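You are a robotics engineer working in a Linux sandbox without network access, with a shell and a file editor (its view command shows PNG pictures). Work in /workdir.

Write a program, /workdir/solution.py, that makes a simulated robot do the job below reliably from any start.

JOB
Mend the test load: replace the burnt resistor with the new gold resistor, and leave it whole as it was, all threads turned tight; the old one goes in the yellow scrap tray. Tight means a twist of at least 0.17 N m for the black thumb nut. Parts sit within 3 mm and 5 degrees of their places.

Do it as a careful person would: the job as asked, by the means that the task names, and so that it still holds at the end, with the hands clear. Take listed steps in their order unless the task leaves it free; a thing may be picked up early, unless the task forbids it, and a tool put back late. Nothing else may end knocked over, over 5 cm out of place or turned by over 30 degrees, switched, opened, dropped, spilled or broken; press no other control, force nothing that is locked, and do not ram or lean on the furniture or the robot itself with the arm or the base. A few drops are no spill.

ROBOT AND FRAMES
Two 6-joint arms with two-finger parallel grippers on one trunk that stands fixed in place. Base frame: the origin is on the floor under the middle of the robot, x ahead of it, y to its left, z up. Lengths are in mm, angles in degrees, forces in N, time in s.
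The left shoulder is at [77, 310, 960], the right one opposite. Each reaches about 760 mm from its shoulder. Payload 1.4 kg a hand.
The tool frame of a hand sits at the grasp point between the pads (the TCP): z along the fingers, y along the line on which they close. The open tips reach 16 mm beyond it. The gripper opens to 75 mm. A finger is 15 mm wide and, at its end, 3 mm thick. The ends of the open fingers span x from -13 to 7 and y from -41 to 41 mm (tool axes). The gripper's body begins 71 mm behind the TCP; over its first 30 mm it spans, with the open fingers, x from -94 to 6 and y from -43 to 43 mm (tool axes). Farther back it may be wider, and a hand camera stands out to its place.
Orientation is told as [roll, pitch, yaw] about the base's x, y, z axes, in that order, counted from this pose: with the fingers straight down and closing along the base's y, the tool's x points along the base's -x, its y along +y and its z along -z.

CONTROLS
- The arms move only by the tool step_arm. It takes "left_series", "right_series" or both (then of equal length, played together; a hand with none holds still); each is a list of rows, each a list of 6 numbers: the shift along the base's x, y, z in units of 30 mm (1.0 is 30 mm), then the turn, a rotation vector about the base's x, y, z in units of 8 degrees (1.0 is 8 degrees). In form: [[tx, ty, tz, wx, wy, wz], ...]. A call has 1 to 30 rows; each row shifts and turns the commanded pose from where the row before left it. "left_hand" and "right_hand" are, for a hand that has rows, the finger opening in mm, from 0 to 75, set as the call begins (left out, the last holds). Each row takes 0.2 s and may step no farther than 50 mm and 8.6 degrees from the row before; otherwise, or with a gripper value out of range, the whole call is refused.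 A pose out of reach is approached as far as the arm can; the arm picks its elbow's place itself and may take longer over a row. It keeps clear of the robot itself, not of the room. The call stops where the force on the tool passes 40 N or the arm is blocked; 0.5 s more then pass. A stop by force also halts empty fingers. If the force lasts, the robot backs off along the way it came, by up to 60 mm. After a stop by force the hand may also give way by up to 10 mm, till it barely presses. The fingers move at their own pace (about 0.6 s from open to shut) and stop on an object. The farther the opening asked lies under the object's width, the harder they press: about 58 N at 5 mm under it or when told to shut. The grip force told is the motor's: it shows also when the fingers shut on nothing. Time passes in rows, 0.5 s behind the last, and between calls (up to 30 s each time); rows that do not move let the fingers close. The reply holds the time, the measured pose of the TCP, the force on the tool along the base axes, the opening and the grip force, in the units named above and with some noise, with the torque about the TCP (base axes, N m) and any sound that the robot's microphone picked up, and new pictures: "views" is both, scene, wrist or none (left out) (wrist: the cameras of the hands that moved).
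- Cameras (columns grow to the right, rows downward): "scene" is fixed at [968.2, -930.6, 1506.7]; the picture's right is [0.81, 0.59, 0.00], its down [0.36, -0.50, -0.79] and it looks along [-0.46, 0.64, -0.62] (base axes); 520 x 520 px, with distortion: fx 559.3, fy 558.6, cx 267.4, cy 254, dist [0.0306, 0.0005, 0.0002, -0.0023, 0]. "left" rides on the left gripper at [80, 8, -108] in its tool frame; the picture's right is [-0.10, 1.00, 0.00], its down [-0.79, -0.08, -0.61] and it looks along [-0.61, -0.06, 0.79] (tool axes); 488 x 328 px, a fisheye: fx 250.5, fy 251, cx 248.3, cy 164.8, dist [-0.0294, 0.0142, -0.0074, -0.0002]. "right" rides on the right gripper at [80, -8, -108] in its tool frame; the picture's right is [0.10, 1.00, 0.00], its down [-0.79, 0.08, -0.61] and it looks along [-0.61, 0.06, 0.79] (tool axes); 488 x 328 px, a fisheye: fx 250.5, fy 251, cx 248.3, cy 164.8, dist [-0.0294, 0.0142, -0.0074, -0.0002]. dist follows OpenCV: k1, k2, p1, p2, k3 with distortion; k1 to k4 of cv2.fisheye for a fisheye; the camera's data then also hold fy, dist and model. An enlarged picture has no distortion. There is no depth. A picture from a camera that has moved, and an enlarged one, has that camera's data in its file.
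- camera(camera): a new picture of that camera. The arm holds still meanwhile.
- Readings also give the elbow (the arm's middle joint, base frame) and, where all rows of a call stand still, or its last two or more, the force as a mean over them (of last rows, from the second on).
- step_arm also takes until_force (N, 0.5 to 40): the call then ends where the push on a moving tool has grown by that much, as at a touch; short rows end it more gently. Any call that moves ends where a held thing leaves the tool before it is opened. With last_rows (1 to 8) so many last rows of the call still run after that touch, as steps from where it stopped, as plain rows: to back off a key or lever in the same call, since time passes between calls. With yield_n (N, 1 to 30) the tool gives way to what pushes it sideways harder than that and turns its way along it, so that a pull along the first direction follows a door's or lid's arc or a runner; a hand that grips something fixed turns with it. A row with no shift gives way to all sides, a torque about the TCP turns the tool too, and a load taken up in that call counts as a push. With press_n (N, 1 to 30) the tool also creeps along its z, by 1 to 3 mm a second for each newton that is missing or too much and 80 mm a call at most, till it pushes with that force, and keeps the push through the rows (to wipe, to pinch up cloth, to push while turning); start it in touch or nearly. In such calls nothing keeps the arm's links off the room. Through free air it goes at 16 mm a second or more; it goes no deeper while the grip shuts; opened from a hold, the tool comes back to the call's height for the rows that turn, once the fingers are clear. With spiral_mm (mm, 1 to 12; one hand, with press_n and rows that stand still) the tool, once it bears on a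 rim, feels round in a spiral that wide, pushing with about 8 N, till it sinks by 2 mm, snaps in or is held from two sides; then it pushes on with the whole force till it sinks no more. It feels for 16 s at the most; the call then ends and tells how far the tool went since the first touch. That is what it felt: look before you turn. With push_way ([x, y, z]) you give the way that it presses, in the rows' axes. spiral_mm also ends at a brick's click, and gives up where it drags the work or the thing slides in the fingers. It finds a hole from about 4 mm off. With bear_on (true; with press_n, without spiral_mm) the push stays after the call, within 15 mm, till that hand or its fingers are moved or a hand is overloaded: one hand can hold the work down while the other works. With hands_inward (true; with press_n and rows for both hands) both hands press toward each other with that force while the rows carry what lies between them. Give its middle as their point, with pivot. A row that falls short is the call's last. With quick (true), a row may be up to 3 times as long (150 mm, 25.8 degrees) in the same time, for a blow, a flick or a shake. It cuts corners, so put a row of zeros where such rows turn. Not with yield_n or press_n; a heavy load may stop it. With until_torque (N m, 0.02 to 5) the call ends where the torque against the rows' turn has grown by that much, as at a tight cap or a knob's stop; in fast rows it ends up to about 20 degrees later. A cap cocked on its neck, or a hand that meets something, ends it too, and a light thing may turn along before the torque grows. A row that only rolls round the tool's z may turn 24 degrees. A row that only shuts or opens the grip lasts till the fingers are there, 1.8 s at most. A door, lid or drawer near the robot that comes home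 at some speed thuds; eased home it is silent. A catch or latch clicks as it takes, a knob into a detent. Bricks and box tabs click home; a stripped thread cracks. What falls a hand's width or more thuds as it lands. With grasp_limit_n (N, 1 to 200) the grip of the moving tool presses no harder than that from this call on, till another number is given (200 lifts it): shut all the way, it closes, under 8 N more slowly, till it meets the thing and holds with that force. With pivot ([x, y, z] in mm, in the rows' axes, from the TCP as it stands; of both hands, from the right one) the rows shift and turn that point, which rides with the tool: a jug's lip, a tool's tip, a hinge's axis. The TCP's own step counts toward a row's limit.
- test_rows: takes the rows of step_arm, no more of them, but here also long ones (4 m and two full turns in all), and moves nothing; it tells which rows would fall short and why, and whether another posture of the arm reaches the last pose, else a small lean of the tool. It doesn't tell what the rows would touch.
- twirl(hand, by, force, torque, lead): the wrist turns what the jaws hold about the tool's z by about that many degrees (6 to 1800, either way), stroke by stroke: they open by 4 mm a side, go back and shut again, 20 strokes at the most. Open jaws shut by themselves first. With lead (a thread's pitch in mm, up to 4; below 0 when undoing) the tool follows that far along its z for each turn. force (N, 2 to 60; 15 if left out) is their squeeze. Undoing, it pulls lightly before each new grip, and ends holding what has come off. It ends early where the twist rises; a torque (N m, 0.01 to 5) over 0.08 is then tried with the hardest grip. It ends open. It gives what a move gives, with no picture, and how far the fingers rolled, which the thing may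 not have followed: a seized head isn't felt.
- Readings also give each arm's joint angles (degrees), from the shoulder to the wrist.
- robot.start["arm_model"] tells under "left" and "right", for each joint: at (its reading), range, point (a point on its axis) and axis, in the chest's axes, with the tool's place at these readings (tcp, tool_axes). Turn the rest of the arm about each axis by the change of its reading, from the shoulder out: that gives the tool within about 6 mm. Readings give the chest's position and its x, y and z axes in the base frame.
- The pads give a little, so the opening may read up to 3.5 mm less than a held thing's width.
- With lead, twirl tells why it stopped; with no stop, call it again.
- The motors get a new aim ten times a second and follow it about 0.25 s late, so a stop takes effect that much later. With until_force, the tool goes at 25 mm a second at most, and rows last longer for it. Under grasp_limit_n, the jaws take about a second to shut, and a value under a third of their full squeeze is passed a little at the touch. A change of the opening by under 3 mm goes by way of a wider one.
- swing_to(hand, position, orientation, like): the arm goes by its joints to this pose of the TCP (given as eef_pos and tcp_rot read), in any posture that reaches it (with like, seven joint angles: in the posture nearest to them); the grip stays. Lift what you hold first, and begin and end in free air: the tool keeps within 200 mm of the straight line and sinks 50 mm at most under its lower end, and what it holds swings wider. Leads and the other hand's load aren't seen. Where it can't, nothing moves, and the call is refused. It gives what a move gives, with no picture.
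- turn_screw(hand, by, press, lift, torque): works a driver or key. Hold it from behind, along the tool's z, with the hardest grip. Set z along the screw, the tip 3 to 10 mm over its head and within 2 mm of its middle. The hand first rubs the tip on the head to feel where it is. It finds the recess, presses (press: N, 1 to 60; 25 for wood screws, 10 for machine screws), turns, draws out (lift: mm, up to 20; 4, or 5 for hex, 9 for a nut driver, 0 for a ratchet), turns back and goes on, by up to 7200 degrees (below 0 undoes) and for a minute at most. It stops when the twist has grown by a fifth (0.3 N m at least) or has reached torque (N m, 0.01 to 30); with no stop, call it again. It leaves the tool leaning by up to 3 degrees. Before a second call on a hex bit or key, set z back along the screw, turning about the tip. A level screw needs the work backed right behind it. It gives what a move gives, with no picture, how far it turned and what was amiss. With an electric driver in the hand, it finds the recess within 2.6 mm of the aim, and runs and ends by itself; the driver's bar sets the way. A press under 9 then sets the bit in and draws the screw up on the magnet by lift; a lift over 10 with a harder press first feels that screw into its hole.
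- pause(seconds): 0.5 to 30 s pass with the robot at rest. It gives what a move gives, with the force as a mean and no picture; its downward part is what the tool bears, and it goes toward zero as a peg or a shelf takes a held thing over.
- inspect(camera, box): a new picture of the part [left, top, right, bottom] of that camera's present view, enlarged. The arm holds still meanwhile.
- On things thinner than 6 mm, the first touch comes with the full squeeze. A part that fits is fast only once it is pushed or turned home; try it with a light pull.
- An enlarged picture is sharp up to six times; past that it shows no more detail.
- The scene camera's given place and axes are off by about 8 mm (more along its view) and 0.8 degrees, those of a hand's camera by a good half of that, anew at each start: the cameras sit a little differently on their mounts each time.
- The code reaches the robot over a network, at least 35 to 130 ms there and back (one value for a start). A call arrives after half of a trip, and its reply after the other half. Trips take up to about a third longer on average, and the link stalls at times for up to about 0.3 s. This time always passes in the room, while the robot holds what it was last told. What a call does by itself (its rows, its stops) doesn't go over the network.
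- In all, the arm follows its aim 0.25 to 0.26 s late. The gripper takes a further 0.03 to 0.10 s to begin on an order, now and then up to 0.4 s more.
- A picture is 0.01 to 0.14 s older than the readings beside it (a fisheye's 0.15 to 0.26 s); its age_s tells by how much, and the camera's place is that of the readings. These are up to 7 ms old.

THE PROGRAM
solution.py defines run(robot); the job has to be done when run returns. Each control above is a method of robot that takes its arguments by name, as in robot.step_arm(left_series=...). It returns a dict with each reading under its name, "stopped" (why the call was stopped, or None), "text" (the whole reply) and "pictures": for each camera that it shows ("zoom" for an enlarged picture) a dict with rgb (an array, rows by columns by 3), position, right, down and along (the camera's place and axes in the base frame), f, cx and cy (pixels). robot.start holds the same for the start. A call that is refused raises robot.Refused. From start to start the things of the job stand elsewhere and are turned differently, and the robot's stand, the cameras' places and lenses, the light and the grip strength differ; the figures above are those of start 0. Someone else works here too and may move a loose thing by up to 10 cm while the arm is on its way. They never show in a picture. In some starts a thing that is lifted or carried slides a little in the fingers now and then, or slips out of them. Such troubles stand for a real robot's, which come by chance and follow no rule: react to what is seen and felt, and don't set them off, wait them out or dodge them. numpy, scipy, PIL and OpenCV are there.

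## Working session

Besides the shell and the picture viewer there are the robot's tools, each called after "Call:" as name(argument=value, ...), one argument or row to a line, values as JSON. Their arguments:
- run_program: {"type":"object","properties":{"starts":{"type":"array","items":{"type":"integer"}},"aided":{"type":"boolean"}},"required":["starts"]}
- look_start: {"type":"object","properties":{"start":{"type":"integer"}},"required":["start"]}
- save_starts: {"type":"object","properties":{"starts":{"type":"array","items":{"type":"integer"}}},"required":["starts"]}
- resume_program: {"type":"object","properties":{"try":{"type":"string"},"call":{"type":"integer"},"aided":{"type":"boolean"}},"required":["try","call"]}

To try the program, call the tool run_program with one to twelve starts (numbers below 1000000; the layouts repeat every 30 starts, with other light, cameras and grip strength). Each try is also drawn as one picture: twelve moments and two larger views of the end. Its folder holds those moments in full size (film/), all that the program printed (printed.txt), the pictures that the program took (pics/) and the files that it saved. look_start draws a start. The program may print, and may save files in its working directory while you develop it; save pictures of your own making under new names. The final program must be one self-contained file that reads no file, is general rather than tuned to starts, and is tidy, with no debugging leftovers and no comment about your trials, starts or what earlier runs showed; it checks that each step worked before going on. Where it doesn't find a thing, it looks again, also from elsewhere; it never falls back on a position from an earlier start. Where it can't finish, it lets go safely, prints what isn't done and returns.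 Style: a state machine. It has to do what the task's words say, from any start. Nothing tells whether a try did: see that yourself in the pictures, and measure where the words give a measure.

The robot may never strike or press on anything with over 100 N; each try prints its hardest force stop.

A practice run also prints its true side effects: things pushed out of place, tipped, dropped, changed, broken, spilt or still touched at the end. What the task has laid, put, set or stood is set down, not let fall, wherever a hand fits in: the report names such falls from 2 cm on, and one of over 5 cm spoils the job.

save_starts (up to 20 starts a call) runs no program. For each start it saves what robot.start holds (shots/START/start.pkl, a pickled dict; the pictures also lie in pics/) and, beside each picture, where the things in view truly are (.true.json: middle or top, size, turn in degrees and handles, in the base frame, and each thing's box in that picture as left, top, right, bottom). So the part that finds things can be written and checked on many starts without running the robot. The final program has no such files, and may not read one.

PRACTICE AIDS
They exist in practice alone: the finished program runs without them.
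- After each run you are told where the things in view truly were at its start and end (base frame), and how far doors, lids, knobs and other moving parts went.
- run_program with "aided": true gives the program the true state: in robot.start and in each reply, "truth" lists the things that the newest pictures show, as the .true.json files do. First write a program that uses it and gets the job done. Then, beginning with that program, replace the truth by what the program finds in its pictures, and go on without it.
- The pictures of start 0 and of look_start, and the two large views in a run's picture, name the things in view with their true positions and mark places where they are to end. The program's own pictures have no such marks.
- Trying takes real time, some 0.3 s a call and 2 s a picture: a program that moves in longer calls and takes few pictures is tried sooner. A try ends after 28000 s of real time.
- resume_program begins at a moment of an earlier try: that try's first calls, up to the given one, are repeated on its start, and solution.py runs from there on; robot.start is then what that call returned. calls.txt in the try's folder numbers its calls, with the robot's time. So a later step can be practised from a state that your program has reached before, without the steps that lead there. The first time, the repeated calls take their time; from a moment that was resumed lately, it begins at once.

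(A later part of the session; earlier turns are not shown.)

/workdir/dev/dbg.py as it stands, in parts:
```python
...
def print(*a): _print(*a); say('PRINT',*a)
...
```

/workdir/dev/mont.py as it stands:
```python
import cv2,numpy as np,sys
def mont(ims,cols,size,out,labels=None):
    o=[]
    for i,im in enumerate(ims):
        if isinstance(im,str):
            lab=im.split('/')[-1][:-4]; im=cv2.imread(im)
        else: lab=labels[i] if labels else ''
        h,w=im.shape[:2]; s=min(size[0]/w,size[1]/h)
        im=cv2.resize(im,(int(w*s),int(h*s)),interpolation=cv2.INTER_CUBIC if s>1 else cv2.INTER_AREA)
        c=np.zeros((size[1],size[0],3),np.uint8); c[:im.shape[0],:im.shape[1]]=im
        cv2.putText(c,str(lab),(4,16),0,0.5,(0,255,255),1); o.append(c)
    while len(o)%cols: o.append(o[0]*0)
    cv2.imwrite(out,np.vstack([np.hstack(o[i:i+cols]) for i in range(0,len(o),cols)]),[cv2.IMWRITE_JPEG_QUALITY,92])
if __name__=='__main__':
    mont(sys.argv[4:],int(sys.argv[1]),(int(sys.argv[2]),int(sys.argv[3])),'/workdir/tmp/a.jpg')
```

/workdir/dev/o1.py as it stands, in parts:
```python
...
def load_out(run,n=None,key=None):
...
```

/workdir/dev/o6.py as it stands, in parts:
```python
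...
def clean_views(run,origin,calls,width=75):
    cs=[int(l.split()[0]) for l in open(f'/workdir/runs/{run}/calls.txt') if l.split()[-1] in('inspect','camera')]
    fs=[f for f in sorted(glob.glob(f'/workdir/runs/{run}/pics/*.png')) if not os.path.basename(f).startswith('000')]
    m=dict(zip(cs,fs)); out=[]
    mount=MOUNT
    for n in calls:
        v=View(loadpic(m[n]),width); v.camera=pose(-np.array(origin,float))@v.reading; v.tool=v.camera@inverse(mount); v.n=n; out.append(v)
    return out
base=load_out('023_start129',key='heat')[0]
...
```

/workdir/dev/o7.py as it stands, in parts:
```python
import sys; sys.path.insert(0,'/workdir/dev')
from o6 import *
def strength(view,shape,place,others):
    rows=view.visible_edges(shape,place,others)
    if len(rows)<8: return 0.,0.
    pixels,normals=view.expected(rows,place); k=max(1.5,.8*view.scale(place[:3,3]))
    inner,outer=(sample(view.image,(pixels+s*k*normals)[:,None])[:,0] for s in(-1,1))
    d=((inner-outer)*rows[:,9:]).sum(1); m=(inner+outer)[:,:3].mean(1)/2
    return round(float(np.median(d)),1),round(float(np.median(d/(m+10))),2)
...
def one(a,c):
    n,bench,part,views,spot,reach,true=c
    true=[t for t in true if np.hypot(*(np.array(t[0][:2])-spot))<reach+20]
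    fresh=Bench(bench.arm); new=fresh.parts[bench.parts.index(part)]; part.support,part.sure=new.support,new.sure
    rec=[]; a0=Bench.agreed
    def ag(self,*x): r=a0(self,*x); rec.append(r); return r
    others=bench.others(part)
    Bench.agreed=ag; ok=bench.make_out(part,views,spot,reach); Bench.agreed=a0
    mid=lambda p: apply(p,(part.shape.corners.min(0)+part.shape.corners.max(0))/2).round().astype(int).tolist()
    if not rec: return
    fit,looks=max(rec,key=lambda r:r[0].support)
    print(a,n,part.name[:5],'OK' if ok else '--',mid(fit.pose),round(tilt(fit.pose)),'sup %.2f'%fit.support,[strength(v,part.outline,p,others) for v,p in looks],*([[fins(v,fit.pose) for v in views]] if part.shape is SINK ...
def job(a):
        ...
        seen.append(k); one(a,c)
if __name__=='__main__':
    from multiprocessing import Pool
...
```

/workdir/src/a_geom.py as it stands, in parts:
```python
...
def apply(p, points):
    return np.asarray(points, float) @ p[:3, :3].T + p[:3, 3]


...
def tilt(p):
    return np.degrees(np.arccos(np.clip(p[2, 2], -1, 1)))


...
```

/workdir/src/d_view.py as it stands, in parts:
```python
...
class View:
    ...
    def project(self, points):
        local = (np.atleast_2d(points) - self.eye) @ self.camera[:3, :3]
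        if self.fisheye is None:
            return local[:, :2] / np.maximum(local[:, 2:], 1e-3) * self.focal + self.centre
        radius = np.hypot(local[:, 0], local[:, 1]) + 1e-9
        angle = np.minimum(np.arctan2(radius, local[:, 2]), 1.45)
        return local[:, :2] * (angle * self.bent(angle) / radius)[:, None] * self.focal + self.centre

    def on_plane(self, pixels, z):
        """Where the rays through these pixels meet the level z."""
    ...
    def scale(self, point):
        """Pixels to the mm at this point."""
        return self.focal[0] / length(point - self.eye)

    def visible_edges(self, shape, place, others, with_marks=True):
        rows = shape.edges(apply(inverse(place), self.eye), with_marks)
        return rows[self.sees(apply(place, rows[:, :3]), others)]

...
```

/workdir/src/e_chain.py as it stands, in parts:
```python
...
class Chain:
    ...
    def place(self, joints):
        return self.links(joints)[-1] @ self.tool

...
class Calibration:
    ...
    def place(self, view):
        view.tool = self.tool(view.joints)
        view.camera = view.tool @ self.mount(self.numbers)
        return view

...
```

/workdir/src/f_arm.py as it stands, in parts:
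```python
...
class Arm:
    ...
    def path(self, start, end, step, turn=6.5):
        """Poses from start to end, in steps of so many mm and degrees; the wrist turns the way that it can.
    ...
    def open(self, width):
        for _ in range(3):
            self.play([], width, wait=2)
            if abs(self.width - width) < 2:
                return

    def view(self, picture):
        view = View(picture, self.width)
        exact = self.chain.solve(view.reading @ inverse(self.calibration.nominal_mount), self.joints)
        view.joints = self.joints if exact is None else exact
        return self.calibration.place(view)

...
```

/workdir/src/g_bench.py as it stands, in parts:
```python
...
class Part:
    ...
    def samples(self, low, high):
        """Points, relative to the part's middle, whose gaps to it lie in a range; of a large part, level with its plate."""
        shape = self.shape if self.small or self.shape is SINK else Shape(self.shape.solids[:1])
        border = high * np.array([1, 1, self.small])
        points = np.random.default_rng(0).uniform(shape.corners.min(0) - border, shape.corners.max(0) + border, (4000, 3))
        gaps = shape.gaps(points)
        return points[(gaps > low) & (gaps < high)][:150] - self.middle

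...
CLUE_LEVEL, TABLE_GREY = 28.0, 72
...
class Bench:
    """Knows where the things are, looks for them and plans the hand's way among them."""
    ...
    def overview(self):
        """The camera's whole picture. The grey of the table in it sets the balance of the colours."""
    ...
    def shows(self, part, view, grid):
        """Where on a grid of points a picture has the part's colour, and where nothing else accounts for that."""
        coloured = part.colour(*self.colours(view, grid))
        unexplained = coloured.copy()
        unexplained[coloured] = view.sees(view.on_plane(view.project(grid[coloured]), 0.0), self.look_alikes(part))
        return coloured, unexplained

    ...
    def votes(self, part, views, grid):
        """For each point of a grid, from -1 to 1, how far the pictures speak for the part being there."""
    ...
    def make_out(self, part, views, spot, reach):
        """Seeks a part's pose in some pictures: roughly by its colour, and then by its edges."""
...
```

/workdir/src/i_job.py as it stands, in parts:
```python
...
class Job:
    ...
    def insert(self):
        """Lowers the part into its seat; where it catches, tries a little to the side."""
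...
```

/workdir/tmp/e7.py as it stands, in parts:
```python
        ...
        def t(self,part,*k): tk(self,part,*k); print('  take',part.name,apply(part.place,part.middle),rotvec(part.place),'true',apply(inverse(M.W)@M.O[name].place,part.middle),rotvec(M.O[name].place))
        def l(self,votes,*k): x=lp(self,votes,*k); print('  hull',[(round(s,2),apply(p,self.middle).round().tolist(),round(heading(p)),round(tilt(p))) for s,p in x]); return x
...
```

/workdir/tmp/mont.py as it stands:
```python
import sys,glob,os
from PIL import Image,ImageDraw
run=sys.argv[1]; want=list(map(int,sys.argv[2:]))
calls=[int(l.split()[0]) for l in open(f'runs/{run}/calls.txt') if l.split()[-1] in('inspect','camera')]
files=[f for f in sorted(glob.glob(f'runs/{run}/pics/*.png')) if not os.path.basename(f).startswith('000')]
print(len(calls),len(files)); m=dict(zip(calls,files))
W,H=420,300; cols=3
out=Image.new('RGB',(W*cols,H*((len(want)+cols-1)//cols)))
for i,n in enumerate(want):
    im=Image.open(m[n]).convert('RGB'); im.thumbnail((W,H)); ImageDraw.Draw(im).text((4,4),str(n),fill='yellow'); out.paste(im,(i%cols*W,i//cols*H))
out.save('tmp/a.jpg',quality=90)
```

```bash
cd /workdir && for s in 132 133 136 142 143; do echo == $s $(grep "camera$" runs/025_start$s/calls.txt | awk '{printf "%s(%d) ",$1,$2}'); done; awk '$1>=325 && $1<=480 && $NF!="step_arm"{printf "%s ",$1}' runs/025_start132/calls.txt; echo;  awk '$1>=325 && $1<=480 && $NF!="step_arm"{printf "%s ",$1}' runs/025_start136/calls.txt; cat src/h_swing.py
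```

```text
== 132 3(6) 15(23) 23(40) 34(59) 105(212) 176(364) 217(416)
== 133 3(5) 15(22) 23(37) 34(56) 113(214) 148(282) 258(457) 303(517)
== 136 2(1) 14(19) 22(36) 33(58) 107(213) 194(387) 237(443) 321(550) 325(556) 345(597) 347(600) 358(617) 369(633) 380(649) 697(1093)
== 142 3(5) 15(21) 23(39) 34(57) 105(206) 171(353) 211(403) 291(503) 614(953)
== 143 3(5) 15(23) 23(39) 34(58) 113(220) 214(421) 256(475) 339(582) 447(723) 553(874)
325 328 329 333 334 339 340 342 343 351 353 354 357 358 360 361 363 364 367 368 370 371 373 374 381 383 384 386 387 391 392 400 401 403 405 408 418 420 421 424 425 429 430 433 434 454 455 457 459 462 473 475 476 
325 327 329 331 333 335 337 339 341 343 345 347 349 350 352 353 355 356 358 360 363 369 371 372 374 375 377 378 380 382 385 395 397 409 411 414 425 427 428 431 432 435 436 445 446 448 449 451 452 461 462 464 466 469 480 # ------------------------------------------------------------------ turning a nut

LEAST_SWING = 40


class Swing:
    """The hand's arc round a stud, from its low to its high yaw. A rise is the nut's height over its seat.

    The camera tells at both ends and in the middle where the stud lies for the arm in that posture.
    """

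    def __init__(self, bench, nut, leans=(22, 29, 36)):
        self.bench, self.arm, self.nut, self.sightings = bench, bench.arm, nut, {}
        self.grip = nut.grips[0]
        ranges = {lean: self.range(hand_above(self.grip.tips, 0, lean)) for lean in leans}
        self.lean = max(leans, key=lambda lean: np.ptp(ranges[lean]) - 3 * lean)
        self.hand, (self.low, self.high) = hand_above(self.grip.tips, 0, self.lean), ranges[self.lean]
        self.span = self.high - self.low
        self.advance = max(self.span, LEAST_SWING) / 360 * THREAD_PITCH

    def strokes(self, height):
        """How many whole strokes go into so much of the thread."""
        return int(height / self.advance)

    def range(self, hand):
        centre, ends = self.nut.seat[:3, 3], []
        for way in (-10, 10):
            yaw = self.arm.bearing(centre)
            for _ in range(10):
                yaw += way * self.bench.allows(flat(*centre, yaw + way) @ hand, self.grip, self.nut)
            ends.append(yaw)
        spare = max(ends[1] - ends[0] - 180, 0) / 2
        return ends[0] + spare, ends[1] - spare

    def poses(self, yaws, rises):
        centres = [(self.arm.calibration.tool(joints) @ seen)[:3, 3] for joints, seen in self.sightings.values()]
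        terms = np.polyfit(list(self.sightings), centres, 2) if len(centres) == 3 else [self.nut.seat[:3, 3]]
        return [flat(*(np.polyval(terms, yaw) + rise * UP), yaw) @ self.hand for yaw, rise in zip(yaws, rises)]

    def at(self, yaw, rise):
        return self.poses([yaw], [rise])[0]

    def sight(self, yaw):
        view = self.bench.sight_case(6)
        self.sightings[yaw] = view.joints, inverse(view.tool) @ self.nut.seat

    def measure(self, start, end, rise, opening=None):
        """Runs through the arc without touching the nut, and comes back to its start."""
        self.bench.travel(self.at(start, rise + 25), opening)
        self.bench.sight_case(8)
        for yaw in (start, (start + end) / 2, end):
            self.arm.go(self.at(yaw, rise))
            self.sight(yaw)
        self.arm.go(self.at(start, rise))

    def arc(self, start, end, rises, step):
        count = int(np.ceil(abs(end - start) / step)) + 1
        return self.poses(np.linspace(start, end, count)[1:], np.linspace(*rises, count)[1:])

    def stroke(self, start, end, force):
        """Grips the nut and turns it, following the thread."""
        nut, before = self.nut, self.nut.rise
        nut.rise = float(np.clip(before + np.sign(end - start) * self.advance, 0, THREAD_LENGTH))
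        nut.place = raised(nut.seat, nut.rise)
        self.arm.play(self.arc(start, end, (before, nut.rise), 22), 0, wait=5, quick=True, grasp_limit_n=force)
        if abs(self.arm.width - self.grip.width) > 4:
            raise Setback("the fingers lost the nut")

    def back(self, start, end, look):
        """Lets go of the nut and swings back to the start; there it may take a fresh look."""
        self.arm.play(self.arc(end, start, [self.nut.rise] * 2, 22), self.grip.opening - 4, wait=2, quick=True)
        if look:
            self.sight(start)
            self.arm.play([self.at(start, self.nut.rise)])

    def rise_seen(self):
        self.bench.sight_case()
        self.bench.judge_seat(self.nut, self.bench.see(self.nut))
        if not self.nut.seated:
            raise Setback("the nut is not on its stud")
        return float(np.clip(self.nut.place[2, 3] - NUT_SEAT, 0, THREAD_LENGTH))

    def twist(self):
        """The twist that the hand puts on the nut, clockwise."""
        turn = self.arm.calibration.origin[:3, :3]
        lever = (self.arm.tool[:3, 3] - self.nut.seat[:3, 3]) / 1000
        return (turn @ self.arm.moment + np.cross(lever, turn @ self.arm.force))[2]
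```

```bash
cd /workdir && python3 tmp/mont.py 025_start132 325 329 334 340 343 354 358 361 364 368 371 374 && cp tmp/a.jpg tmp/b.jpg; python3 tmp/mont.py 025_start136 321 325 329 335 341 345 350 358 363 369 380 397
```

```text
202 202
226 226
```

View /workdir/tmp/b.jpg

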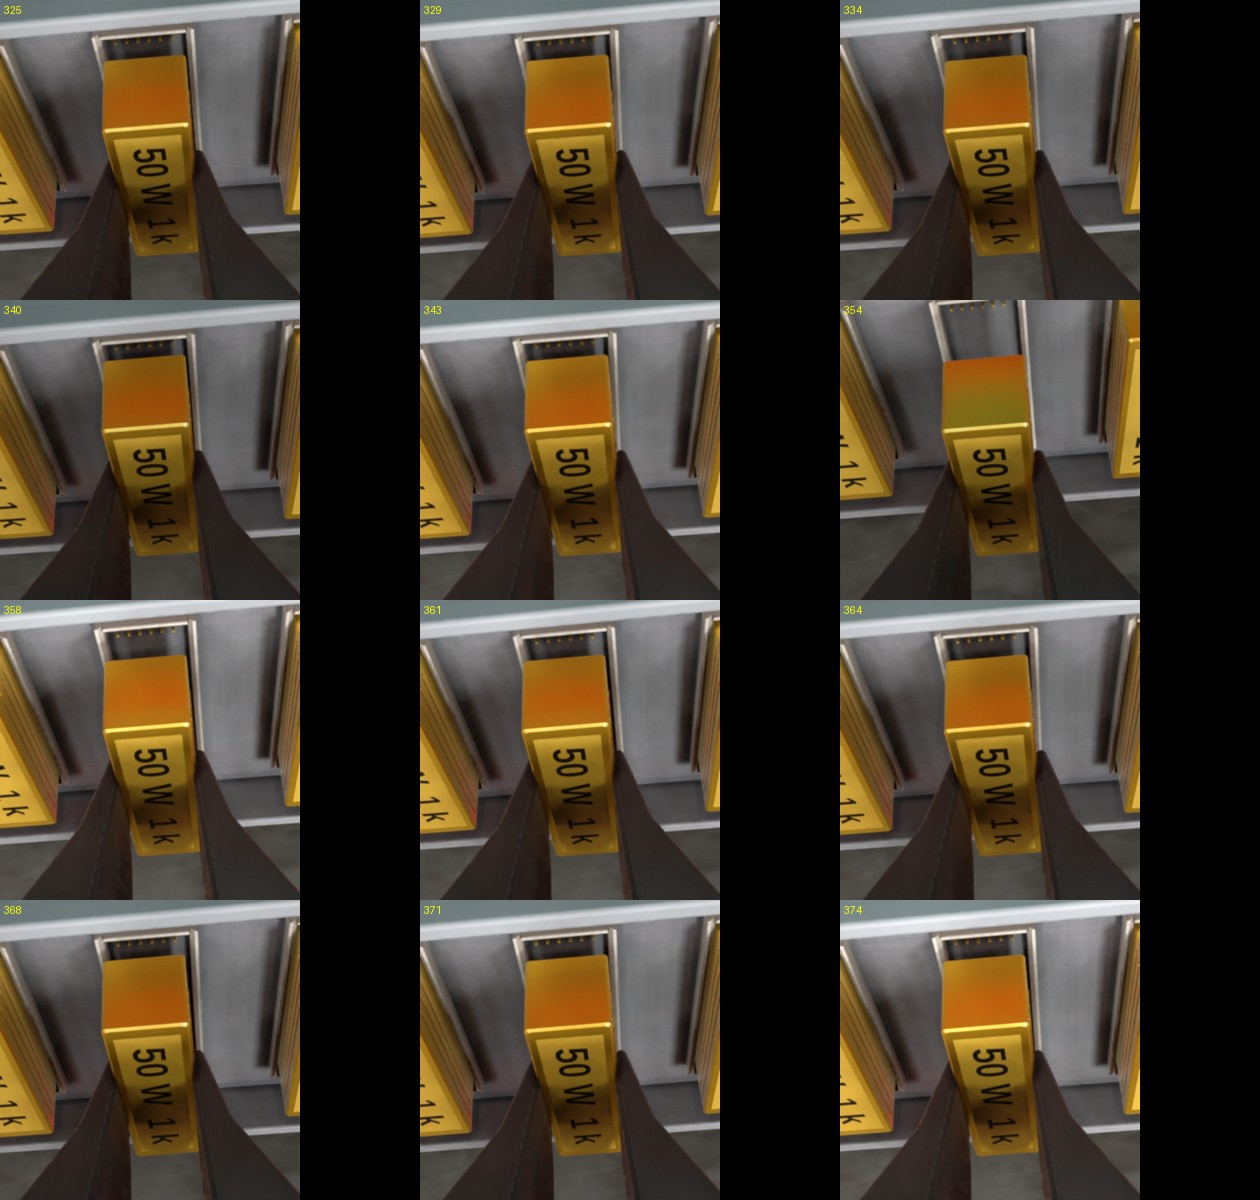

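View /workdir/tmp/a.jpg

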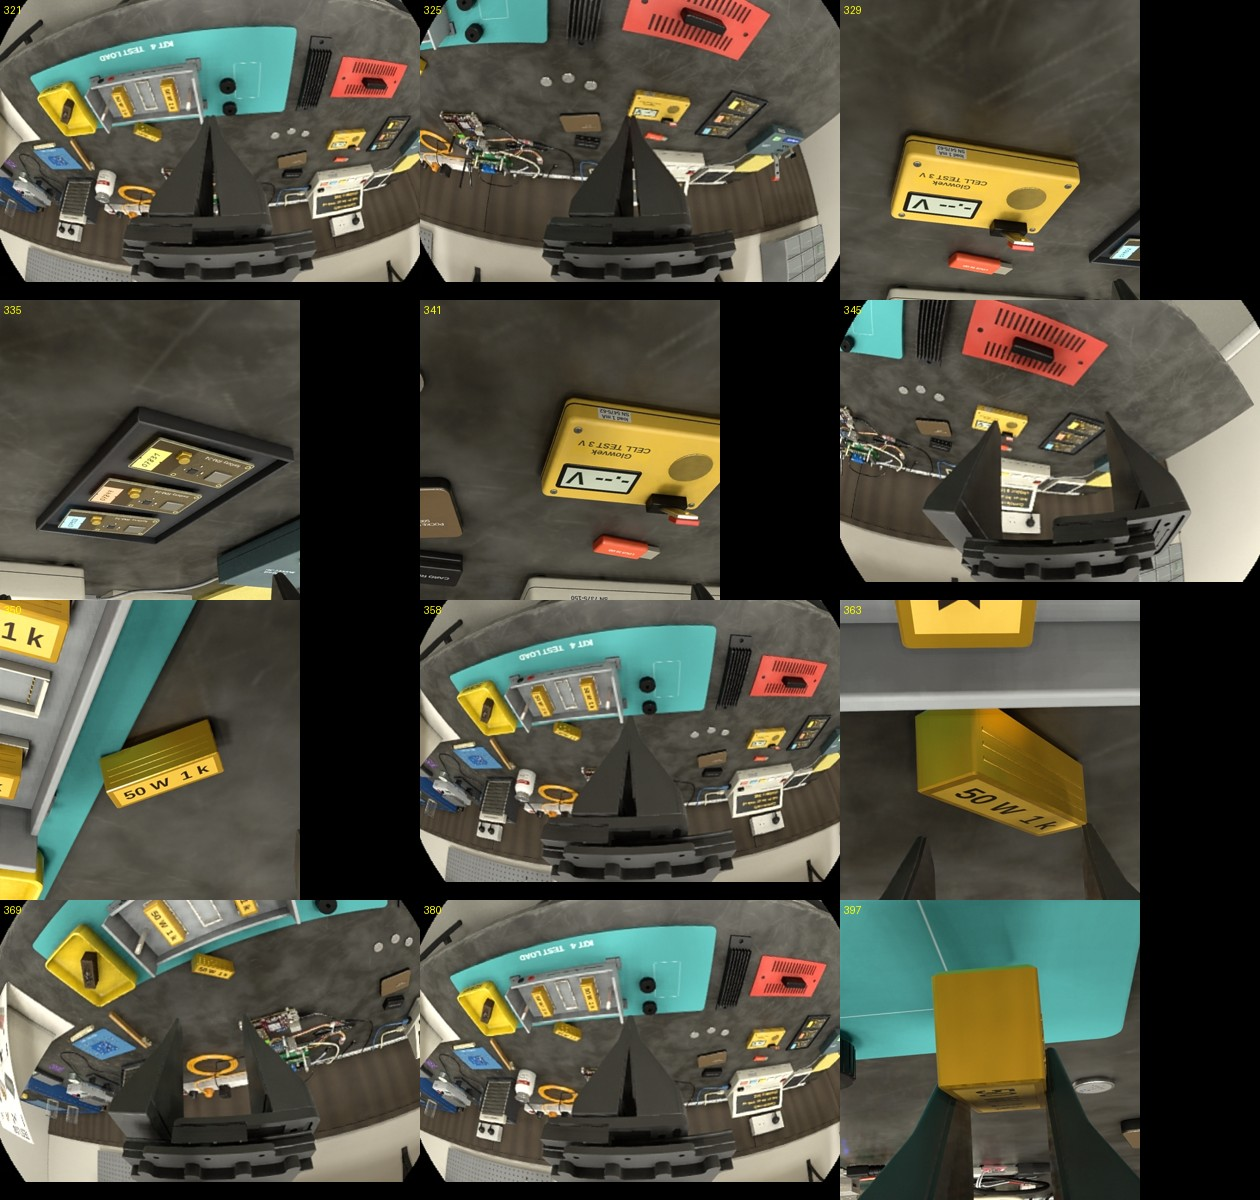

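```bash
cd /workdir && awk '$1>=30 && $1<=60 && $NF!="step_arm"{printf "%s ",$1}' runs/025_start136/calls.txt; awk '$1>=305 && $1<=325 && $NF!="step_arm"{printf "%s ",$1}' runs/025_start136/calls.txt; echo; C=$(awk '($1>=33 && $1<=52 || $1>=314 && $1<=320) && $NF!="step_arm"{printf "%s ",$1}' runs/025_start136/calls.txt | cut -d' ' -f1-12); python3 tmp/mont.py 025_start136 $C; grep -h "OUT new" runs/0{19,2}*/log.txt | cut -c1-200 | head -70
```

```text
30 31 33 35 37 39 41 46 56 315 317 319 321 325 
226 226
[31 51.7] OUT new resistor [-85.43  30.87] (array([-79.4,  26.7,  18. ]), 120, 0) TRUE [([-80.0, 27.0, 18.0], 30.0, 0)]
[28 48.2] OUT new resistor [-123.98  -26.33] (array([-118.7,  -40.3,    8.9]), 87, 90) TRUE [([-118.0, -39.0, 9.0], 177.0, 90)]
[29 47.1] OUT new resistor [ 60.45 160.2 ] (array([ 65.7, 170.6,  18. ]), 105, 0) TRUE [([66.0, 167.0, 18.0], 16.0, 0)]
[29 48.8] OUT new resistor [-33.13 168.65] (array([-27.9, 169.8,  18. ]), -15, 0) TRUE [([-28.0, 169.0, 18.0], -105.0, 0)]
[29 47.4] OUT new resistor [ 22.84 144.03] (array([ 29.1, 144.6,  18. ]), 91, 0) TRUE [([29.0, 143.0, 18.0], -179.0, 0)]
[31 47.4] OUT new resistor [ 83.04 -35.1 ] (array([ 94.8, -30.6,  14.6]), -143, 11) TRUE [([94.0, -31.0, 15.0], -53.0, 11)]
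[341 575.3] OUT new resistor [ 85.12 -26.95] (array([ 96.2, -32.2,  13.5]), 40, 12) TRUE [([94.0, -31.0, 15.0], -53.0, 10)]
[29 47.8] OUT new resistor [ -5.67 253.12] (array([  6.1, 259.3,   8.9]), 8, 90) TRUE [([3.0, 257.0, 9.0], 142.0, 90)]
[31 46.0] OUT new resistor [-98.14 121.78] (array([-92.9, 120.3,  18. ]), 127, 0) TRUE [([-93.0, 120.0, 18.0], 37.0, 0)]
[28 45.6] OUT new resistor [-51.51 209.68] (array([-46.6, 209.9,  18. ]), -103, 0) TRUE [([360.0, 142.0, 26.0], -90.0, 0), ([314.0, 310.0, 18.0], -13.0, 0), ([360.0, 58.0, 26.0], -90.0, 0)]
[29 46.2] OUT new resistor [134.97 408.92] False TRUE [([-100.0, 114.0, 17.0], 109.0, 15)]
[35 63.2] OUT new resistor [  -4.69 -236.16] False TRUE [([-100.0, 114.0, 17.0], 109.0, 15)]
[43 79.1] OUT new resistor [-122.96  114.07] (array([-102.8,  113.8,   19.6]), -159, 18) TRUE [([-100.0, 114.0, 17.0], 109.0, 15)]
[29 50.3] OUT new resistor [-21.13 216.02] (array([-15. , 216.8,  18. ]), 157, 0) TRUE [([-18.0, 215.0, 18.0], -113.0, 0)]
[331 589.1] OUT new resistor [-13.46 158.27] (array([ -9.2, 159.7,  18. ]), -18, 0) TRUE [([-11.0, 160.0, 18.0], -108.0, 0)]
[32 50.1] OUT new resistor [-39.08 132.16] (array([-33.1, 132.7,  18. ]), 167, 0) TRUE [([-33.0, 132.0, 18.0], 77.0, 0)]
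[28 45.9] OUT new resistor [-77.46 218.11] (array([-75.5, 219.7,  18. ]), 12, 0) TRUE [([360.0, 142.0, 26.0], -90.0, 0), ([288.0, 320.0, 18.0], -78.0, 0)]
[476 867.4] OUT new resistor [-0.49 -2.57] (array([ 0.3, -0.2, 26.7]), 0, 0) TRUE [([0.0, 0.0, 27.0], -90.0, 0)]
[28 47.4] OUT new resistor [ 41.64 205.86] (array([ 48. , 210.2,  18. ]), -176, 0) TRUE [([48.0, 209.0, 18.0], -86.0, 0)]
[29 49.8] OUT new resistor [-124.28  -26.84] (array([-118.8,  -42.2,    8.9]), 87, 90) TRUE [([-118.0, -39.0, 9.0], 177.0, 90)]
[29 46.7] OUT new resistor [ 35.33 256.01] (array([ 43.9, 259.2,  19.7]), -39, 9) TRUE [([45.0, 256.0, 14.0], -130.0, 11)]
[29 47.5] OUT new resistor [ 35.84 256.78] (array([ 42.1, 261.1,  17.7]), 141, 0) TRUE [([45.0, 256.0, 14.0], -130.0, 11)]
[28 45.6] OUT new resistor [-77.25 218.13] (array([-75.3, 220.4,  18. ]), 12, 0) TRUE [([288.0, 320.0, 18.0], -78.0, 0)]
[29 46.2] OUT new resistor [ 35.56 254.73] (array([ 44.2, 258.6,  18.7]), -39, 9) TRUE [([45.0, 256.0, 14.0], -130.0, 11)]
[28 43.9] OUT new resistor [-77.77 217.99] (array([-75.1, 219.5,  18. ]), -168, 0) TRUE [([360.0, 142.0, 26.0], -90.0, 0), ([288.0, 320.0, 18.0], -78.0, 0), ([360.0, 58.0, 26.0], -90.0, 0)]
[28 47.0] OUT new resistor [-106.56    4.12] (array([-105.1,   -2.1,   18.5]), 50, 19) TRUE [([-103.0, -2.0, 16.0], 136.0, 15)]
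[29 49.8] OUT new resistor [-122.42  -27.44] (array([-119.8,  -41.2,    8.9]), -93, 90) TRUE [([-118.0, -39.0, 9.0], 177.0, 90)]
[29 48.9] OUT new resistor [ 36.68 254.7 ] (array([ 45.5, 258.1,  20. ]), -39, 9) TRUE [([45.0, 256.0, 14.0], -130.0, 11)]
[28 44.5] OUT new resistor [-76.29 218.35] (array([-74. , 219.5,  18. ]), -168, 0) TRUE [([288.0, 320.0, 18.0], -78.0, 0)]
[28 48.2] OUT new resistor [ -6.85 252.74] (array([  5.2, 259.5,   8.9]), 8, 90) TRUE [([3.0, 258.0, 9.0], 142.0, 90)]
[29 48.7] OUT new resistor [-53.99 210.17] (array([-51.2, 210.8,  18. ]), 77, 0) TRUE [([-46.0, 210.0, 18.0], -13.0, 0)]
[31 46.2] OUT new resistor [-50.43 134.44] (array([-48.2, 134.7,  18. ]), -16, 0) TRUE [([-48.0, 134.0, 18.0], 74.0, 0)]
```

View /workdir/tmp/a.jpg

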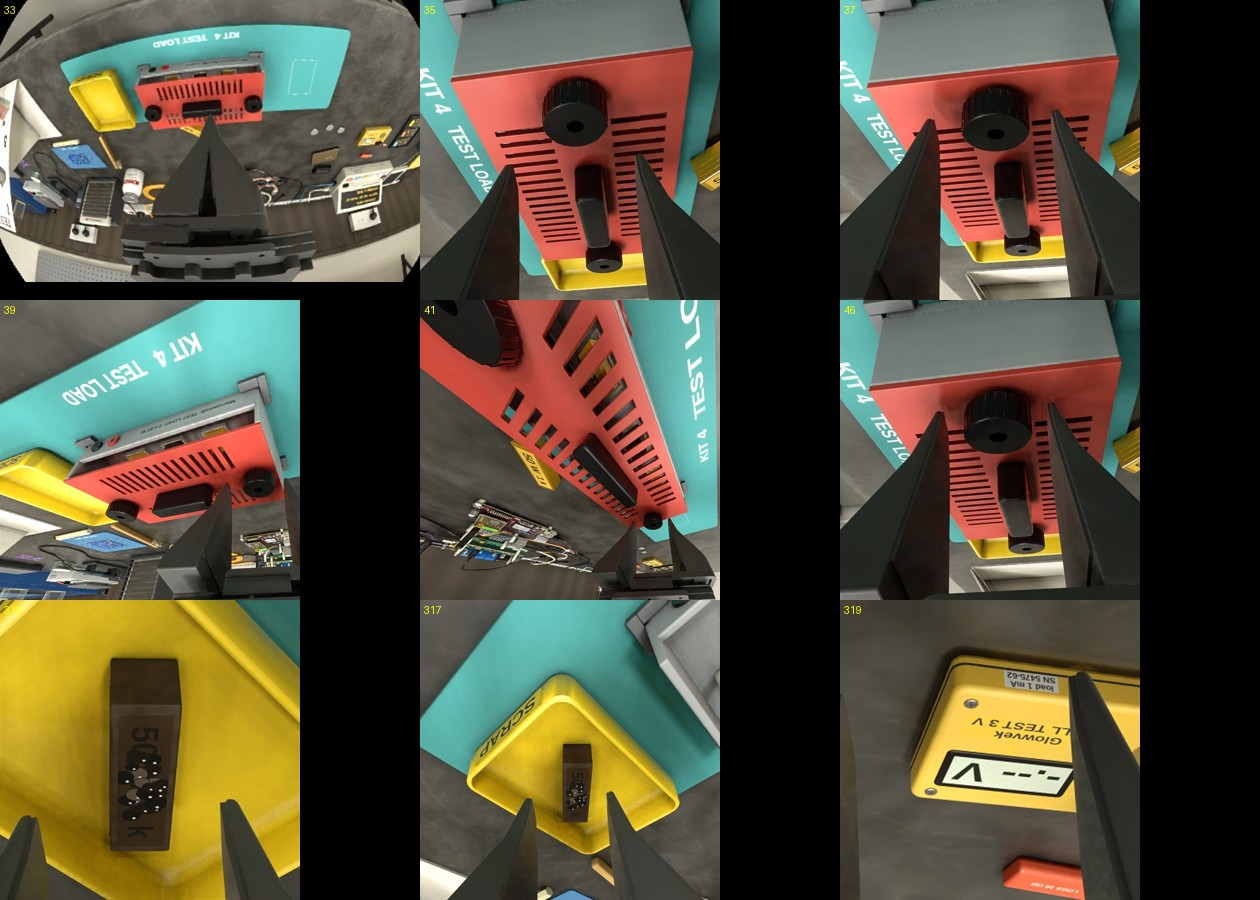

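```bash
cd /workdir && awk '$1>=14 && $1<=33 && $NF!="step_arm"{printf "%s ",$1}' runs/025_start136/calls.txt; echo; cat > dev/o8.py <<'EOF'
import sys; sys.path.insert(0,'/workdir/dev')
from o7 import *
def cases136():
    res=[]; cs=[int(l.split()[0]) for l in open('/workdir/runs/025_start136/calls.txt') if l.split()[-1]=='inspect' and 22<int(l.split()[0])<33]
    for over,calls in ((22,cs[:3]),(325,(327,329,331)),(325,(333,335,337)),(325,(339,341,343))):
        o=(510,150,800); ov=clean_views('025_start136',o,[over])[0]; views=clean_views('025_start136',o,calls)
        spot=np.mean([v.on_plane(np.array(v.image.shape[1::-1])/2,CLUE_LEVEL)[0,:2] for v in views],0)
        for d in ((0,0),(-20,-20),(-20,20),(20,-20),(20,20)):
            bench=Bench(base[1].arm)
            class A:
                def look(s): return ov
            arm=bench.arm; bench.arm=A(); bench.overview(); bench.arm=arm
            res.append((calls[0],bench,bench.spare,views,spot+d,63,[]))
    return res
def spill(bench,part,view,place):
    """share of the ring round the outline that has the part's colour"""
    rows=view.visible_edges(part.outline,place,bench.others(part),False)
    if len(rows)<8: return 0.
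    hull=cv2.convexHull(view.project(apply(place,part.outline.corners)).astype(np.float32))[:,0]
    m=np.zeros(view.image.shape[:2],np.uint8); cv2.fillConvexPoly(m,hull.astype(np.int32),1)
    d=cv2.distanceTransform(1-m,cv2.DIST_L2,5)/view.scale(place[:3,3])
    px=np.argwhere((d>3)&(d<10))[::20,::-1].astype(float)
    P=view.on_plane(px,apply(place,part.middle)[2])
    return round(float(bench.shows(part,view,P[None])[1].mean()),2)
def one(a,c):
    n,bench,part,views,spot,reach,true=c
    true=[t for t in true if np.hypot(*(np.array(t[0][:2])-spot))<reach+20]
    fresh=Bench(bench.arm); new=fresh.parts[bench.parts.index(part)]; part.support,part.sure=new.support,new.sure
    rec=[]; a0=Bench.agreed
    def ag(self,p,shape,*x):
        r=a0(self,p,shape,*x)
        if shape is p.outline: rec.append(r)
        return r
    others=bench.others(part)
    Bench.agreed=ag; ok=bench.make_out(part,views,spot,reach); Bench.agreed=a0
    mid=lambda p: apply(p,(part.shape.corners.min(0)+part.shape.corners.max(0))/2).round().astype(int).tolist()
    if not rec: return
    fit,looks=max(rec,key=lambda r:r[0].support)
    shell=bench.votes(part,views,apply(fit.pose,part.samples(5,14)+part.middle)[None,None]).mean()
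    print(a,n,part.name[:5],'OK' if ok else '--',mid(fit.pose),round(tilt(fit.pose)),'sup %.2f'%fit.support,'con',[strength(v,part.outline,p,others)[1] for v,p in looks],'shell %.2f'%shell,'spill',[spill(bench,part,v,fit.pose) for v in views],'| true',*[[int(x) for x in t[0]] for t in true],flush=True)
def job(a):
    seen=[]
    for c in (cases136() if a=='136' else load_out(a,key='new')):
        k=str(c[-1])+str(np.round(c[4]/30))
        if k in seen and a!='136': continue
        seen.append(k); one(a,c)
if __name__=='__main__':
    from multiprocessing import Pool
    with Pool(2) as p: p.map(job,sys.argv[1:],1)
EOF
N=$(grep -l "OUT new" runs/*/log.txt | cut -d/ -f2)
OMP_NUM_THREADS=1 timeout 570 python3 dev/o8.py 136 $N > tmp/o8.txt 2>&1; sort -s -k1,1 tmp/o8.txt | cut -c1-170
```

```text
14 16 18 20 22 24 26 28 30 31 33 
017_start11 29 new r OK [65, 173, 17] 95 sup 0.71 con [1.2, 1.2] shell -0.66 spill [0.0, 0.13, 0.0] | true [66, 167, 18]
017_start12 29 new r OK [-28, 171, 21] 179 sup 0.81 con [0.96, 1.18, 1.05] shell -0.68 spill [0.0, 0.0, 0.0] | true [-28, 169, 18]
017_start13 29 new r OK [21, 193, 19] 85 sup 0.65 con [1.12, 1.09, 0.91] shell -0.75 spill [0.0, 0.0, 0.0] | true [20, 192, 18]
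017_start15 29 new r OK [26, 145, 22] 8 sup 0.74 con [0.85, 1.19, 0.99] shell -0.64 spill [0.0, 0.0, 0.0] | true [29, 143, 18]
017_start17 32 new r OK [-88, 103, 16] 178 sup 0.73 con [0.72, 0.92, 1.22] shell -0.71 spill [0.0, 0.0, 0.0] | true [-88, 103, 18]
017_start18 29 new r OK [3, 259, 15] 180 sup 0.87 con [1.08, 1.13, 0.92] shell -0.67 spill [0.0, 0.0, 0.0] | true [3, 257, 9]
017_start18 44 new r OK [-74, 312, 15] 88 sup 0.65 con [0.68, 1.17, 0.93] shell -0.65 spill [0.0, 0.0, 0.0] | true [-75, 309, 9]
017_start19 29 new r OK [27, 214, 19] 173 sup 0.74 con [1.01, 1.11, 1.07] shell -0.68 spill [0.0, 0.0, 0.0] | true [25, 214, 18]
017_start20 31 new r OK [-93, 121, 16] 93 sup 0.67 con [1.06, 0.99, 0.99] shell -0.68 spill [0.0, 0.05, 0.0] | true [-93, 120, 18]
017_start21 28 new r OK [-48, 210, 21] 96 sup 0.74 con [1.0, 1.11, 0.92] shell -0.71 spill [0.0, 0.0, 0.0] | true
017_start24 29 new r OK [16, 300, 14] 179 sup 0.85 con [0.82, 1.16, 1.05] shell -0.71 spill [0.0, 0.0, 0.0] | true [20, 297, 10]
017_start7 32 new r OK [-56, 118, 17] 177 sup 0.72 con [0.99, 1.1, 0.92] shell -0.72 spill [0.0, 0.0, 0.0] | true [-56, 118, 18]
017_start8 28 new r OK [-120, -39, 12] 176 sup 0.96 con [1.07, 0.96, 1.17] shell -0.69 spill [0.0, 0.0, 0.0] | true [-118, -39, 9]
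018_start11 29 new r OK [64, 171, 19] 175 sup 0.70 con [1.05, 1.21, 1.24] shell -0.66 spill [0.0, 0.0, 0.0] | true [66, 167, 18]
018_start12 29 new r OK [-28, 170, 20] 178 sup 0.80 con [0.95, 1.16, 1.06] shell -0.69 spill [0.0, 0.0, 0.0] | true [-28, 169, 18]
018_start15 29 new r OK [27, 145, 21] 174 sup 0.73 con [0.87, 1.2, 1.03] shell -0.68 spill [0.0, 0.0, 0.0] | true [29, 143, 18]
018_start17 32 new r OK [-88, 103, 17] 177 sup 0.71 con [0.73, 0.99, 1.22] shell -0.70 spill [0.0, 0.0, 0.0] | true [-88, 103, 18]
018_start17 342 new r OK [-78, 82, 17] 177 sup 0.84 con [0.78, 1.24, 1.05] shell -0.72 spill [0.0, 0.0, 0.0] | true [-80, 82, 18]
018_start17 374 new r OK [-142, 9, 10] 1 sup 0.89 con [0.61, 0.65, 0.91] shell -0.80 spill [0.0, 0.0, 0.0] | true [-142, 9, 9]
018_start17 583 new r OK [-56, 104, 21] 157 sup 0.72 con [0.43, 1.13, 1.0] shell -0.75 spill [0.0, 0.0, 0.0] | true [-56, 105, 20]
018_start17 652 new r OK [-12, 139, 33] 3 sup 0.74 con [1.27, 1.13, 1.18] shell -0.51 spill [0.0, 0.0, 0.0] | true [-13, 140, 33]
018_start18 29 new r OK [4, 259, 15] 1 sup 0.86 con [1.06, 1.12, 0.89] shell -0.71 spill [0.0, 0.0, 0.0] | true [3, 257, 9]
018_start19 29 new r OK [28, 213, 20] 173 sup 0.75 con [1.06, 1.12, 1.08] shell -0.66 spill [0.0, 0.0, 0.0] | true [25, 214, 18]
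018_start19 374 new r OK [-13, -8, 34] 135 sup 0.65 con [0.89, 0.96, 0.99] shell -0.55 spill [0.0, 0.0, 0.0] | true [-15, -7, 34]
018_start19 439 new r OK [-5, 202, 19] 178 sup 0.80 con [0.96, 1.16, 1.03] shell -0.75 spill [0.0, 0.0, 0.0] | true [-8, 202, 18]
018_start19 569 new r OK [-54, 121, 18] 177 sup 0.73 con [1.01, 0.99, 0.77] shell -0.75 spill [0.0, 0.0, 0.0] | true [-54, 121, 18]
018_start19 602 new r OK [-41, 147, 17] 180 sup 0.88 con [0.97, 1.04, 0.98] shell -0.72 spill [0.0, 0.0, 0.0] | true [-41, 147, 17]
018_start19 650 new r OK [-27, 187, 17] 175 sup 0.73 con [1.1, 1.11, 1.1] shell -0.76 spill [0.0, 0.0, 0.0] | true [-28, 187, 18]
018_start19 819 new r OK [30, 127, 32] 2 sup 0.83 con [1.23, 1.05, 1.05] shell -0.48 spill [0.0, 0.0, 0.0] | true [29, 128, 33]
018_start19 852 new r OK [29, 125, 34] 4 sup 0.82 con [1.22, 1.05, 0.96] shell -0.52 spill [0.0, 0.0, 0.0] | true [29, 125, 33]
018_start19 885 new r OK [22, 111, 19] 4 sup 0.84 con [1.23, 1.1, 0.85] shell -0.59 spill [0.0, 0.0, 0.0] | true [21, 112, 18]
018_start20 31 new r OK [-93, 120, 17] 175 sup 0.64 con [0.93, 1.02, 1.02] shell -0.69 spill [0.0, 0.05, 0.0] | true [-93, 120, 18]
018_start20 397 new r -- [176, 397, 13] 62 sup 0.21 con [] shell -0.19 spill [0.25, 0.45, 0.55] | true
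018_start20 416 new r OK [-82, 167, 19] 175 sup 0.73 con [0.87, 0.97, 1.05] shell -0.71 spill [0.0, 0.0, 0.0] | true [-82, 165, 18]
018_start20 438 new r OK [-81, 168, 18] 174 sup 0.75 con [0.86, 0.99, 1.03] shell -0.72 spill [0.0, 0.0, 0.0] | true [-82, 165, 18]
018_start20 611 new r OK [-4, -21, 26] 164 sup 0.89 con [0.17, 0.64, 0.82] shell -0.57 spill [0.0, 0.0, 0.0] | true [-6, -21, 27]
018_start20 669 new r OK [-28, 150, 17] 177 sup 0.85 con [0.93, 1.03, 0.79] shell -0.75 spill [0.0, 0.0, 0.0] | true [-29, 149, 17]
018_start20 770 new r OK [41, 168, 18] 176 sup 0.72 con [0.9, 0.85, 1.1] shell -0.67 spill [0.0, 0.0, 0.0] | true [39, 168, 18]
018_start21 28 new r OK [-48, 210, 20] 173 sup 0.76 con [1.0, 1.14, 0.94] shell -0.66 spill [0.0, 0.0, 0.0] | true
018_start23 29 new r OK [-103, 114, 22] 101 sup 0.72 con [0.82, 1.2, 0.74] shell -0.68 spill [0.0, 0.0, 0.0] | true [-100, 114, 17]
018_start26 28 new r OK [-20, 217, 23] 175 sup 0.75 con [0.77, 0.93, 1.0] shell -0.60 spill [0.0, 0.0, 0.0] | true [-18, 215, 18]
018_start26 468 new r OK [-10, 105, 18] 4 sup 0.82 con [0.98, 1.1, 1.19] shell -0.61 spill [0.0, 0.0, 0.0] | true [-11, 105, 18]
018_start26 502 new r OK [-21, 176, 18] 179 sup 0.86 con [1.0, 0.99, 0.71] shell -0.76 spill [0.0, 0.0, 0.0] | true [-22, 176, 17]
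018_start27 32 new r OK [-33, 133, 17] 178 sup 0.82 con [0.96, 1.27, 1.02] shell -0.73 spill [0.0, 0.0, 0.0] | true [-33, 132, 18]
018_start8 28 new r OK [-120, -39, 12] 176 sup 0.94 con [1.08, 0.97, 1.16] shell -0.69 spill [0.0, 0.0, 0.0] | true [-118, -39, 9]
018_start8 59 new r OK [-144, 30, 12] 174 sup 0.73 con [0.77, 1.11, 1.14] shell -0.72 spill [0.0, 0.0, 0.0] | true [-142, 31, 10]
018_start8 81 new r OK [-143, 30, 11] 175 sup 0.80 con [0.79, 1.09, 1.15] shell -0.73 spill [0.0, 0.0, 0.0] | true [-142, 30, 10]
018_start8 136 new r OK [-23, 190, 20] 2 sup 0.85 con [0.98, 1.18, 1.05] shell -0.75 spill [0.0, 0.0, 0.0] | true [-23, 187, 18]
018_start8 196 new r OK [-23, 188, 20] 89 sup 0.85 con [1.15, 1.15, 1.21] shell -0.70 spill [0.0, 0.0, 0.0] | true [-22, 184, 17]
018_start8 551 new r OK [-20, 149, 25] 17 sup 0.74 con [1.28, 1.26, 1.15] shell -0.57 spill [0.0, 0.0, 0.0] | true [-21, 150, 26]
018_start8 586 new r OK [-5, -21, 29] 154 sup 0.74 con [0.62, 0.65, 0.93] shell -0.51 spill [0.0, 0.0, 0.0] | true [-5, -20, 27]
019_start34 31 new r OK [-80, 27, 17] 177 sup 0.84 con [1.11, 1.19, 1.23] shell -0.72 spill [0.0, 0.0, 0.0] | true [-80, 27, 18]
019_start38 28 new r OK [-120, -39, 11] 177 sup 0.96 con [1.0, 1.08, 1.12] shell -0.71 spill [0.0, 0.0, 0.0] | true [-118, -39, 9]
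019_start41 29 new r OK [64, 171, 21] 173 sup 0.70 con [1.07, 1.23, 1.23] shell -0.63 spill [0.0, 0.0, 0.0] | true [66, 167, 18]
019_start42 29 new r OK [-28, 170, 19] 2 sup 0.75 con [0.82, 1.06, 0.94] shell -0.80 spill [0.0, 0.0, 0.0] | true [-28, 169, 18]
019_start45 29 new r OK [28, 145, 22] 172 sup 0.75 con [0.93, 1.23, 1.04] shell -0.65 spill [0.0, 0.0, 0.0] | true [29, 143, 18]
019_start46 31 new r OK [94, -28, 17] 13 sup 0.81 con [1.09, 1.06, 1.04] shell -0.47 spill [0.0, 0.01, 0.01] | true [94, -31, 15]
019_start46 341 new r OK [95, -32, 15] 17 sup 0.80 con [1.08, 1.09] shell -0.61 spill [0.0, 0.0, 0.0] | true [94, -31, 15]
019_start48 29 new r OK [4, 259, 16] 1 sup 0.96 con [1.06, 1.12, 0.93] shell -0.64 spill [0.0, 0.0, 0.0] | true [3, 257, 9]
019_start50 31 new r OK [-93, 120, 17] 177 sup 0.74 con [1.25, 1.16, 1.24] shell -0.70 spill [0.0, 0.0, 0.0] | true [-93, 120, 18]
019_start51 28 new r OK [-47, 210, 20] 176 sup 0.75 con [0.96, 1.11, 0.86] shell -0.67 spill [0.0, 0.0, 0.0] | true
019_start53 29 new r -- [175, 404, 15] 53 sup 0.40 con [0.49] shell -0.22 spill [0.56, 0.43, 0.59] | true
019_start53 43 new r OK [-103, 114, 20] 100 sup 0.69 con [0.55, 1.08, 0.99] shell -0.72 spill [0.0, 0.0, 0.0] | true [-100, 114, 17]
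019_start56 29 new r OK [-16, 217, 23] 175 sup 0.76 con [0.86, 1.02, 1.12] shell -0.63 spill [0.0, 0.0, 0.0] | true [-18, 215, 18]
019_start56 331 new r OK [-9, 160, 18] 178 sup 0.76 con [0.86, 1.16, 1.08] shell -0.73 spill [0.0, 0.0, 0.0] | true [-11, 160, 18]
019_start57 32 new r OK [-32, 132, 16] 178 sup 0.83 con [1.0, 1.24, 1.06] shell -0.72 spill [0.0, 0.0, 0.0] | true [-33, 132, 18]
023_start100 28 new r OK [-76, 220, 21] 3 sup 0.75 con [1.11, 1.08, 0.83] shell -0.70 spill [0.0, 0.05, 0.0] | true
023_start100 476 new r OK [0, 0, 27] 2 sup 0.84 con [0.97, 1.11, 0.96] shell -0.65 spill [0.0, 0.0, 0.0] | true [0, 0, 27]
023_start126 28 new r OK [48, 210, 19] 179 sup 0.78 con [1.13, 1.27, 1.19] shell -0.65 spill [0.0, 0.0, 0.0] | true [48, 209, 18]
023_start128 29 new r OK [-120, -41, 13] 176 sup 0.96 con [1.03, 0.94, 1.06] shell -0.71 spill [0.0, 0.0, 0.0] | true [-118, -39, 9]
023_start129 29 new r OK [43, 260, 22] 92 sup 0.71 con [0.73, 1.26, 1.2] shell -0.60 spill [0.0, 0.0, 0.0] | true [45, 256, 14]
023_start99 29 new r OK [40, 262, 19] 6 sup 0.80 con [1.17, 1.28, 1.23] shell -0.56 spill [0.0, 0.0, 0.0] | true [45, 256, 14]
024_start100 28 new r OK [-76, 220, 21] 2 sup 0.80 con [1.12, 1.13, 0.91] shell -0.69 spill [0.0, 0.0, 0.0] | true
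024_start129 29 new r OK [43, 259, 21] 92 sup 0.72 con [1.28, 1.24, 1.2] shell -0.62 spill [0.0, 0.0, 0.0] | true [45, 256, 14]
024_start130 28 new r OK [-75, 219, 19] 178 sup 0.75 con [1.06, 1.32, 0.94] shell -0.71 spill [0.0, 0.0, 0.0] | true
024_start65 28 new r OK [-106, -2, 20] 158 sup 0.85 con [0.59, 1.15, 0.98] shell -0.76 spill [0.0, 0.01, 0.0] | true [-103, -2, 16]
024_start68 29 new r OK [-121, -40, 13] 87 sup 0.96 con [0.98, 0.96, 1.12] shell -0.79 spill [0.0, 0.0, 0.0] | true [-118, -39, 9]
024_start69 29 new r OK [45, 259, 22] 6 sup 0.70 con [0.82, 1.29, 1.26] shell -0.48 spill [0.0, 0.0, 0.0] | true [45, 256, 14]
024_start70 28 new r OK [-74, 220, 19] 179 sup 0.78 con [1.05, 1.23, 0.86] shell -0.70 spill [0.0, 0.0, 0.0] | true
024_start78 28 new r OK [3, 259, 15] 178 sup 0.85 con [0.96, 1.04, 0.88] shell -0.67 spill [0.0, 0.0, 0.0] | true [3, 258, 9]
024_start81 29 new r OK [-52, 211, 21] 174 sup 0.74 con [0.99, 1.15, 0.89] shell -0.66 spill [0.0, 0.0, 0.0] | true [-46, 210, 18]
024_start89 31 new r OK [-48, 135, 16] 178 sup 0.75 con [0.87, 0.87, 1.06] shell -0.73 spill [0.0, 0.0, 0.0] | true [-48, 134, 18]
136 24 new r -- [192, 393, 8] 44 sup 0.23 con [0.02] shell -0.27 spill [0.36, 0.39, 0.47] | true
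136 24 new r -- [152, 419, 20] 40 sup 0.38 con [0.02] shell -0.20 spill [0.47, 0.5, 0.37] | true
136 24 new r -- [177, 458, 9] 94 sup 0.35 con [0.11, 0.21] shell -0.49 spill [0.39, 0.26, 0.25] | true
136 24 new r -- [174, 404, 9] 6 sup 0.34 con [0.9, 0.44] shell -0.19 spill [0.25, 0.31, 0.49] | true
136 24 new r -- [171, 455, 12] 90 sup 0.33 con [0.07, 0.3] shell -0.44 spill [0.38, 0.26, 0.25] | true
136 327 new r -- [182, 451, 8] 171 sup 0.22 con [] shell -0.36 spill [0.42, 0.38, 0.43] | true
136 327 new r -- [178, 386, 14] 89 sup 0.44 con [0.26, 0.1, 0.16] shell -0.40 spill [0.17, 0.17, 0.29] | true
136 327 new r OK [182, 460, 9] 94 sup 0.46 con [0.73, 0.29] shell -0.28 spill [0.29, 0.3, 0.33] | true
136 327 new r -- [190, 452, 8] 176 sup 0.30 con [0.14] shell -0.48 spill [0.58, 0.51, 0.51] | true
136 327 new r -- [181, 461, 8] 175 sup 0.40 con [0.16, 0.43] shell -0.47 spill [0.28, 0.27, 0.29] | true
136 339 new r -- [166, 411, 9] 92 sup 0.30 con [0.97, 0.23] shell -0.15 spill [0.32, 0.44, 0.46] | true
136 339 new r -- [169, 417, 7] 178 sup 0.28 con [0.35] shell -0.10 spill [0.28, 0.44, 0.49] | true
136 339 new r -- [173, 422, 7] 7 sup 0.35 con [0.98] shell -0.28 spill [0.26, 0.5, 0.62] | true
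136 339 new r -- [169, 401, 10] 164 sup 0.33 con [0.45, 0.45] shell -0.18 spill [0.23, 0.35, 0.48] | true
136 339 new r -- [168, 403, 10] 177 sup 0.35 con [1.0, 0.45] shell -0.13 spill [0.22, 0.33, 0.44] | true
```

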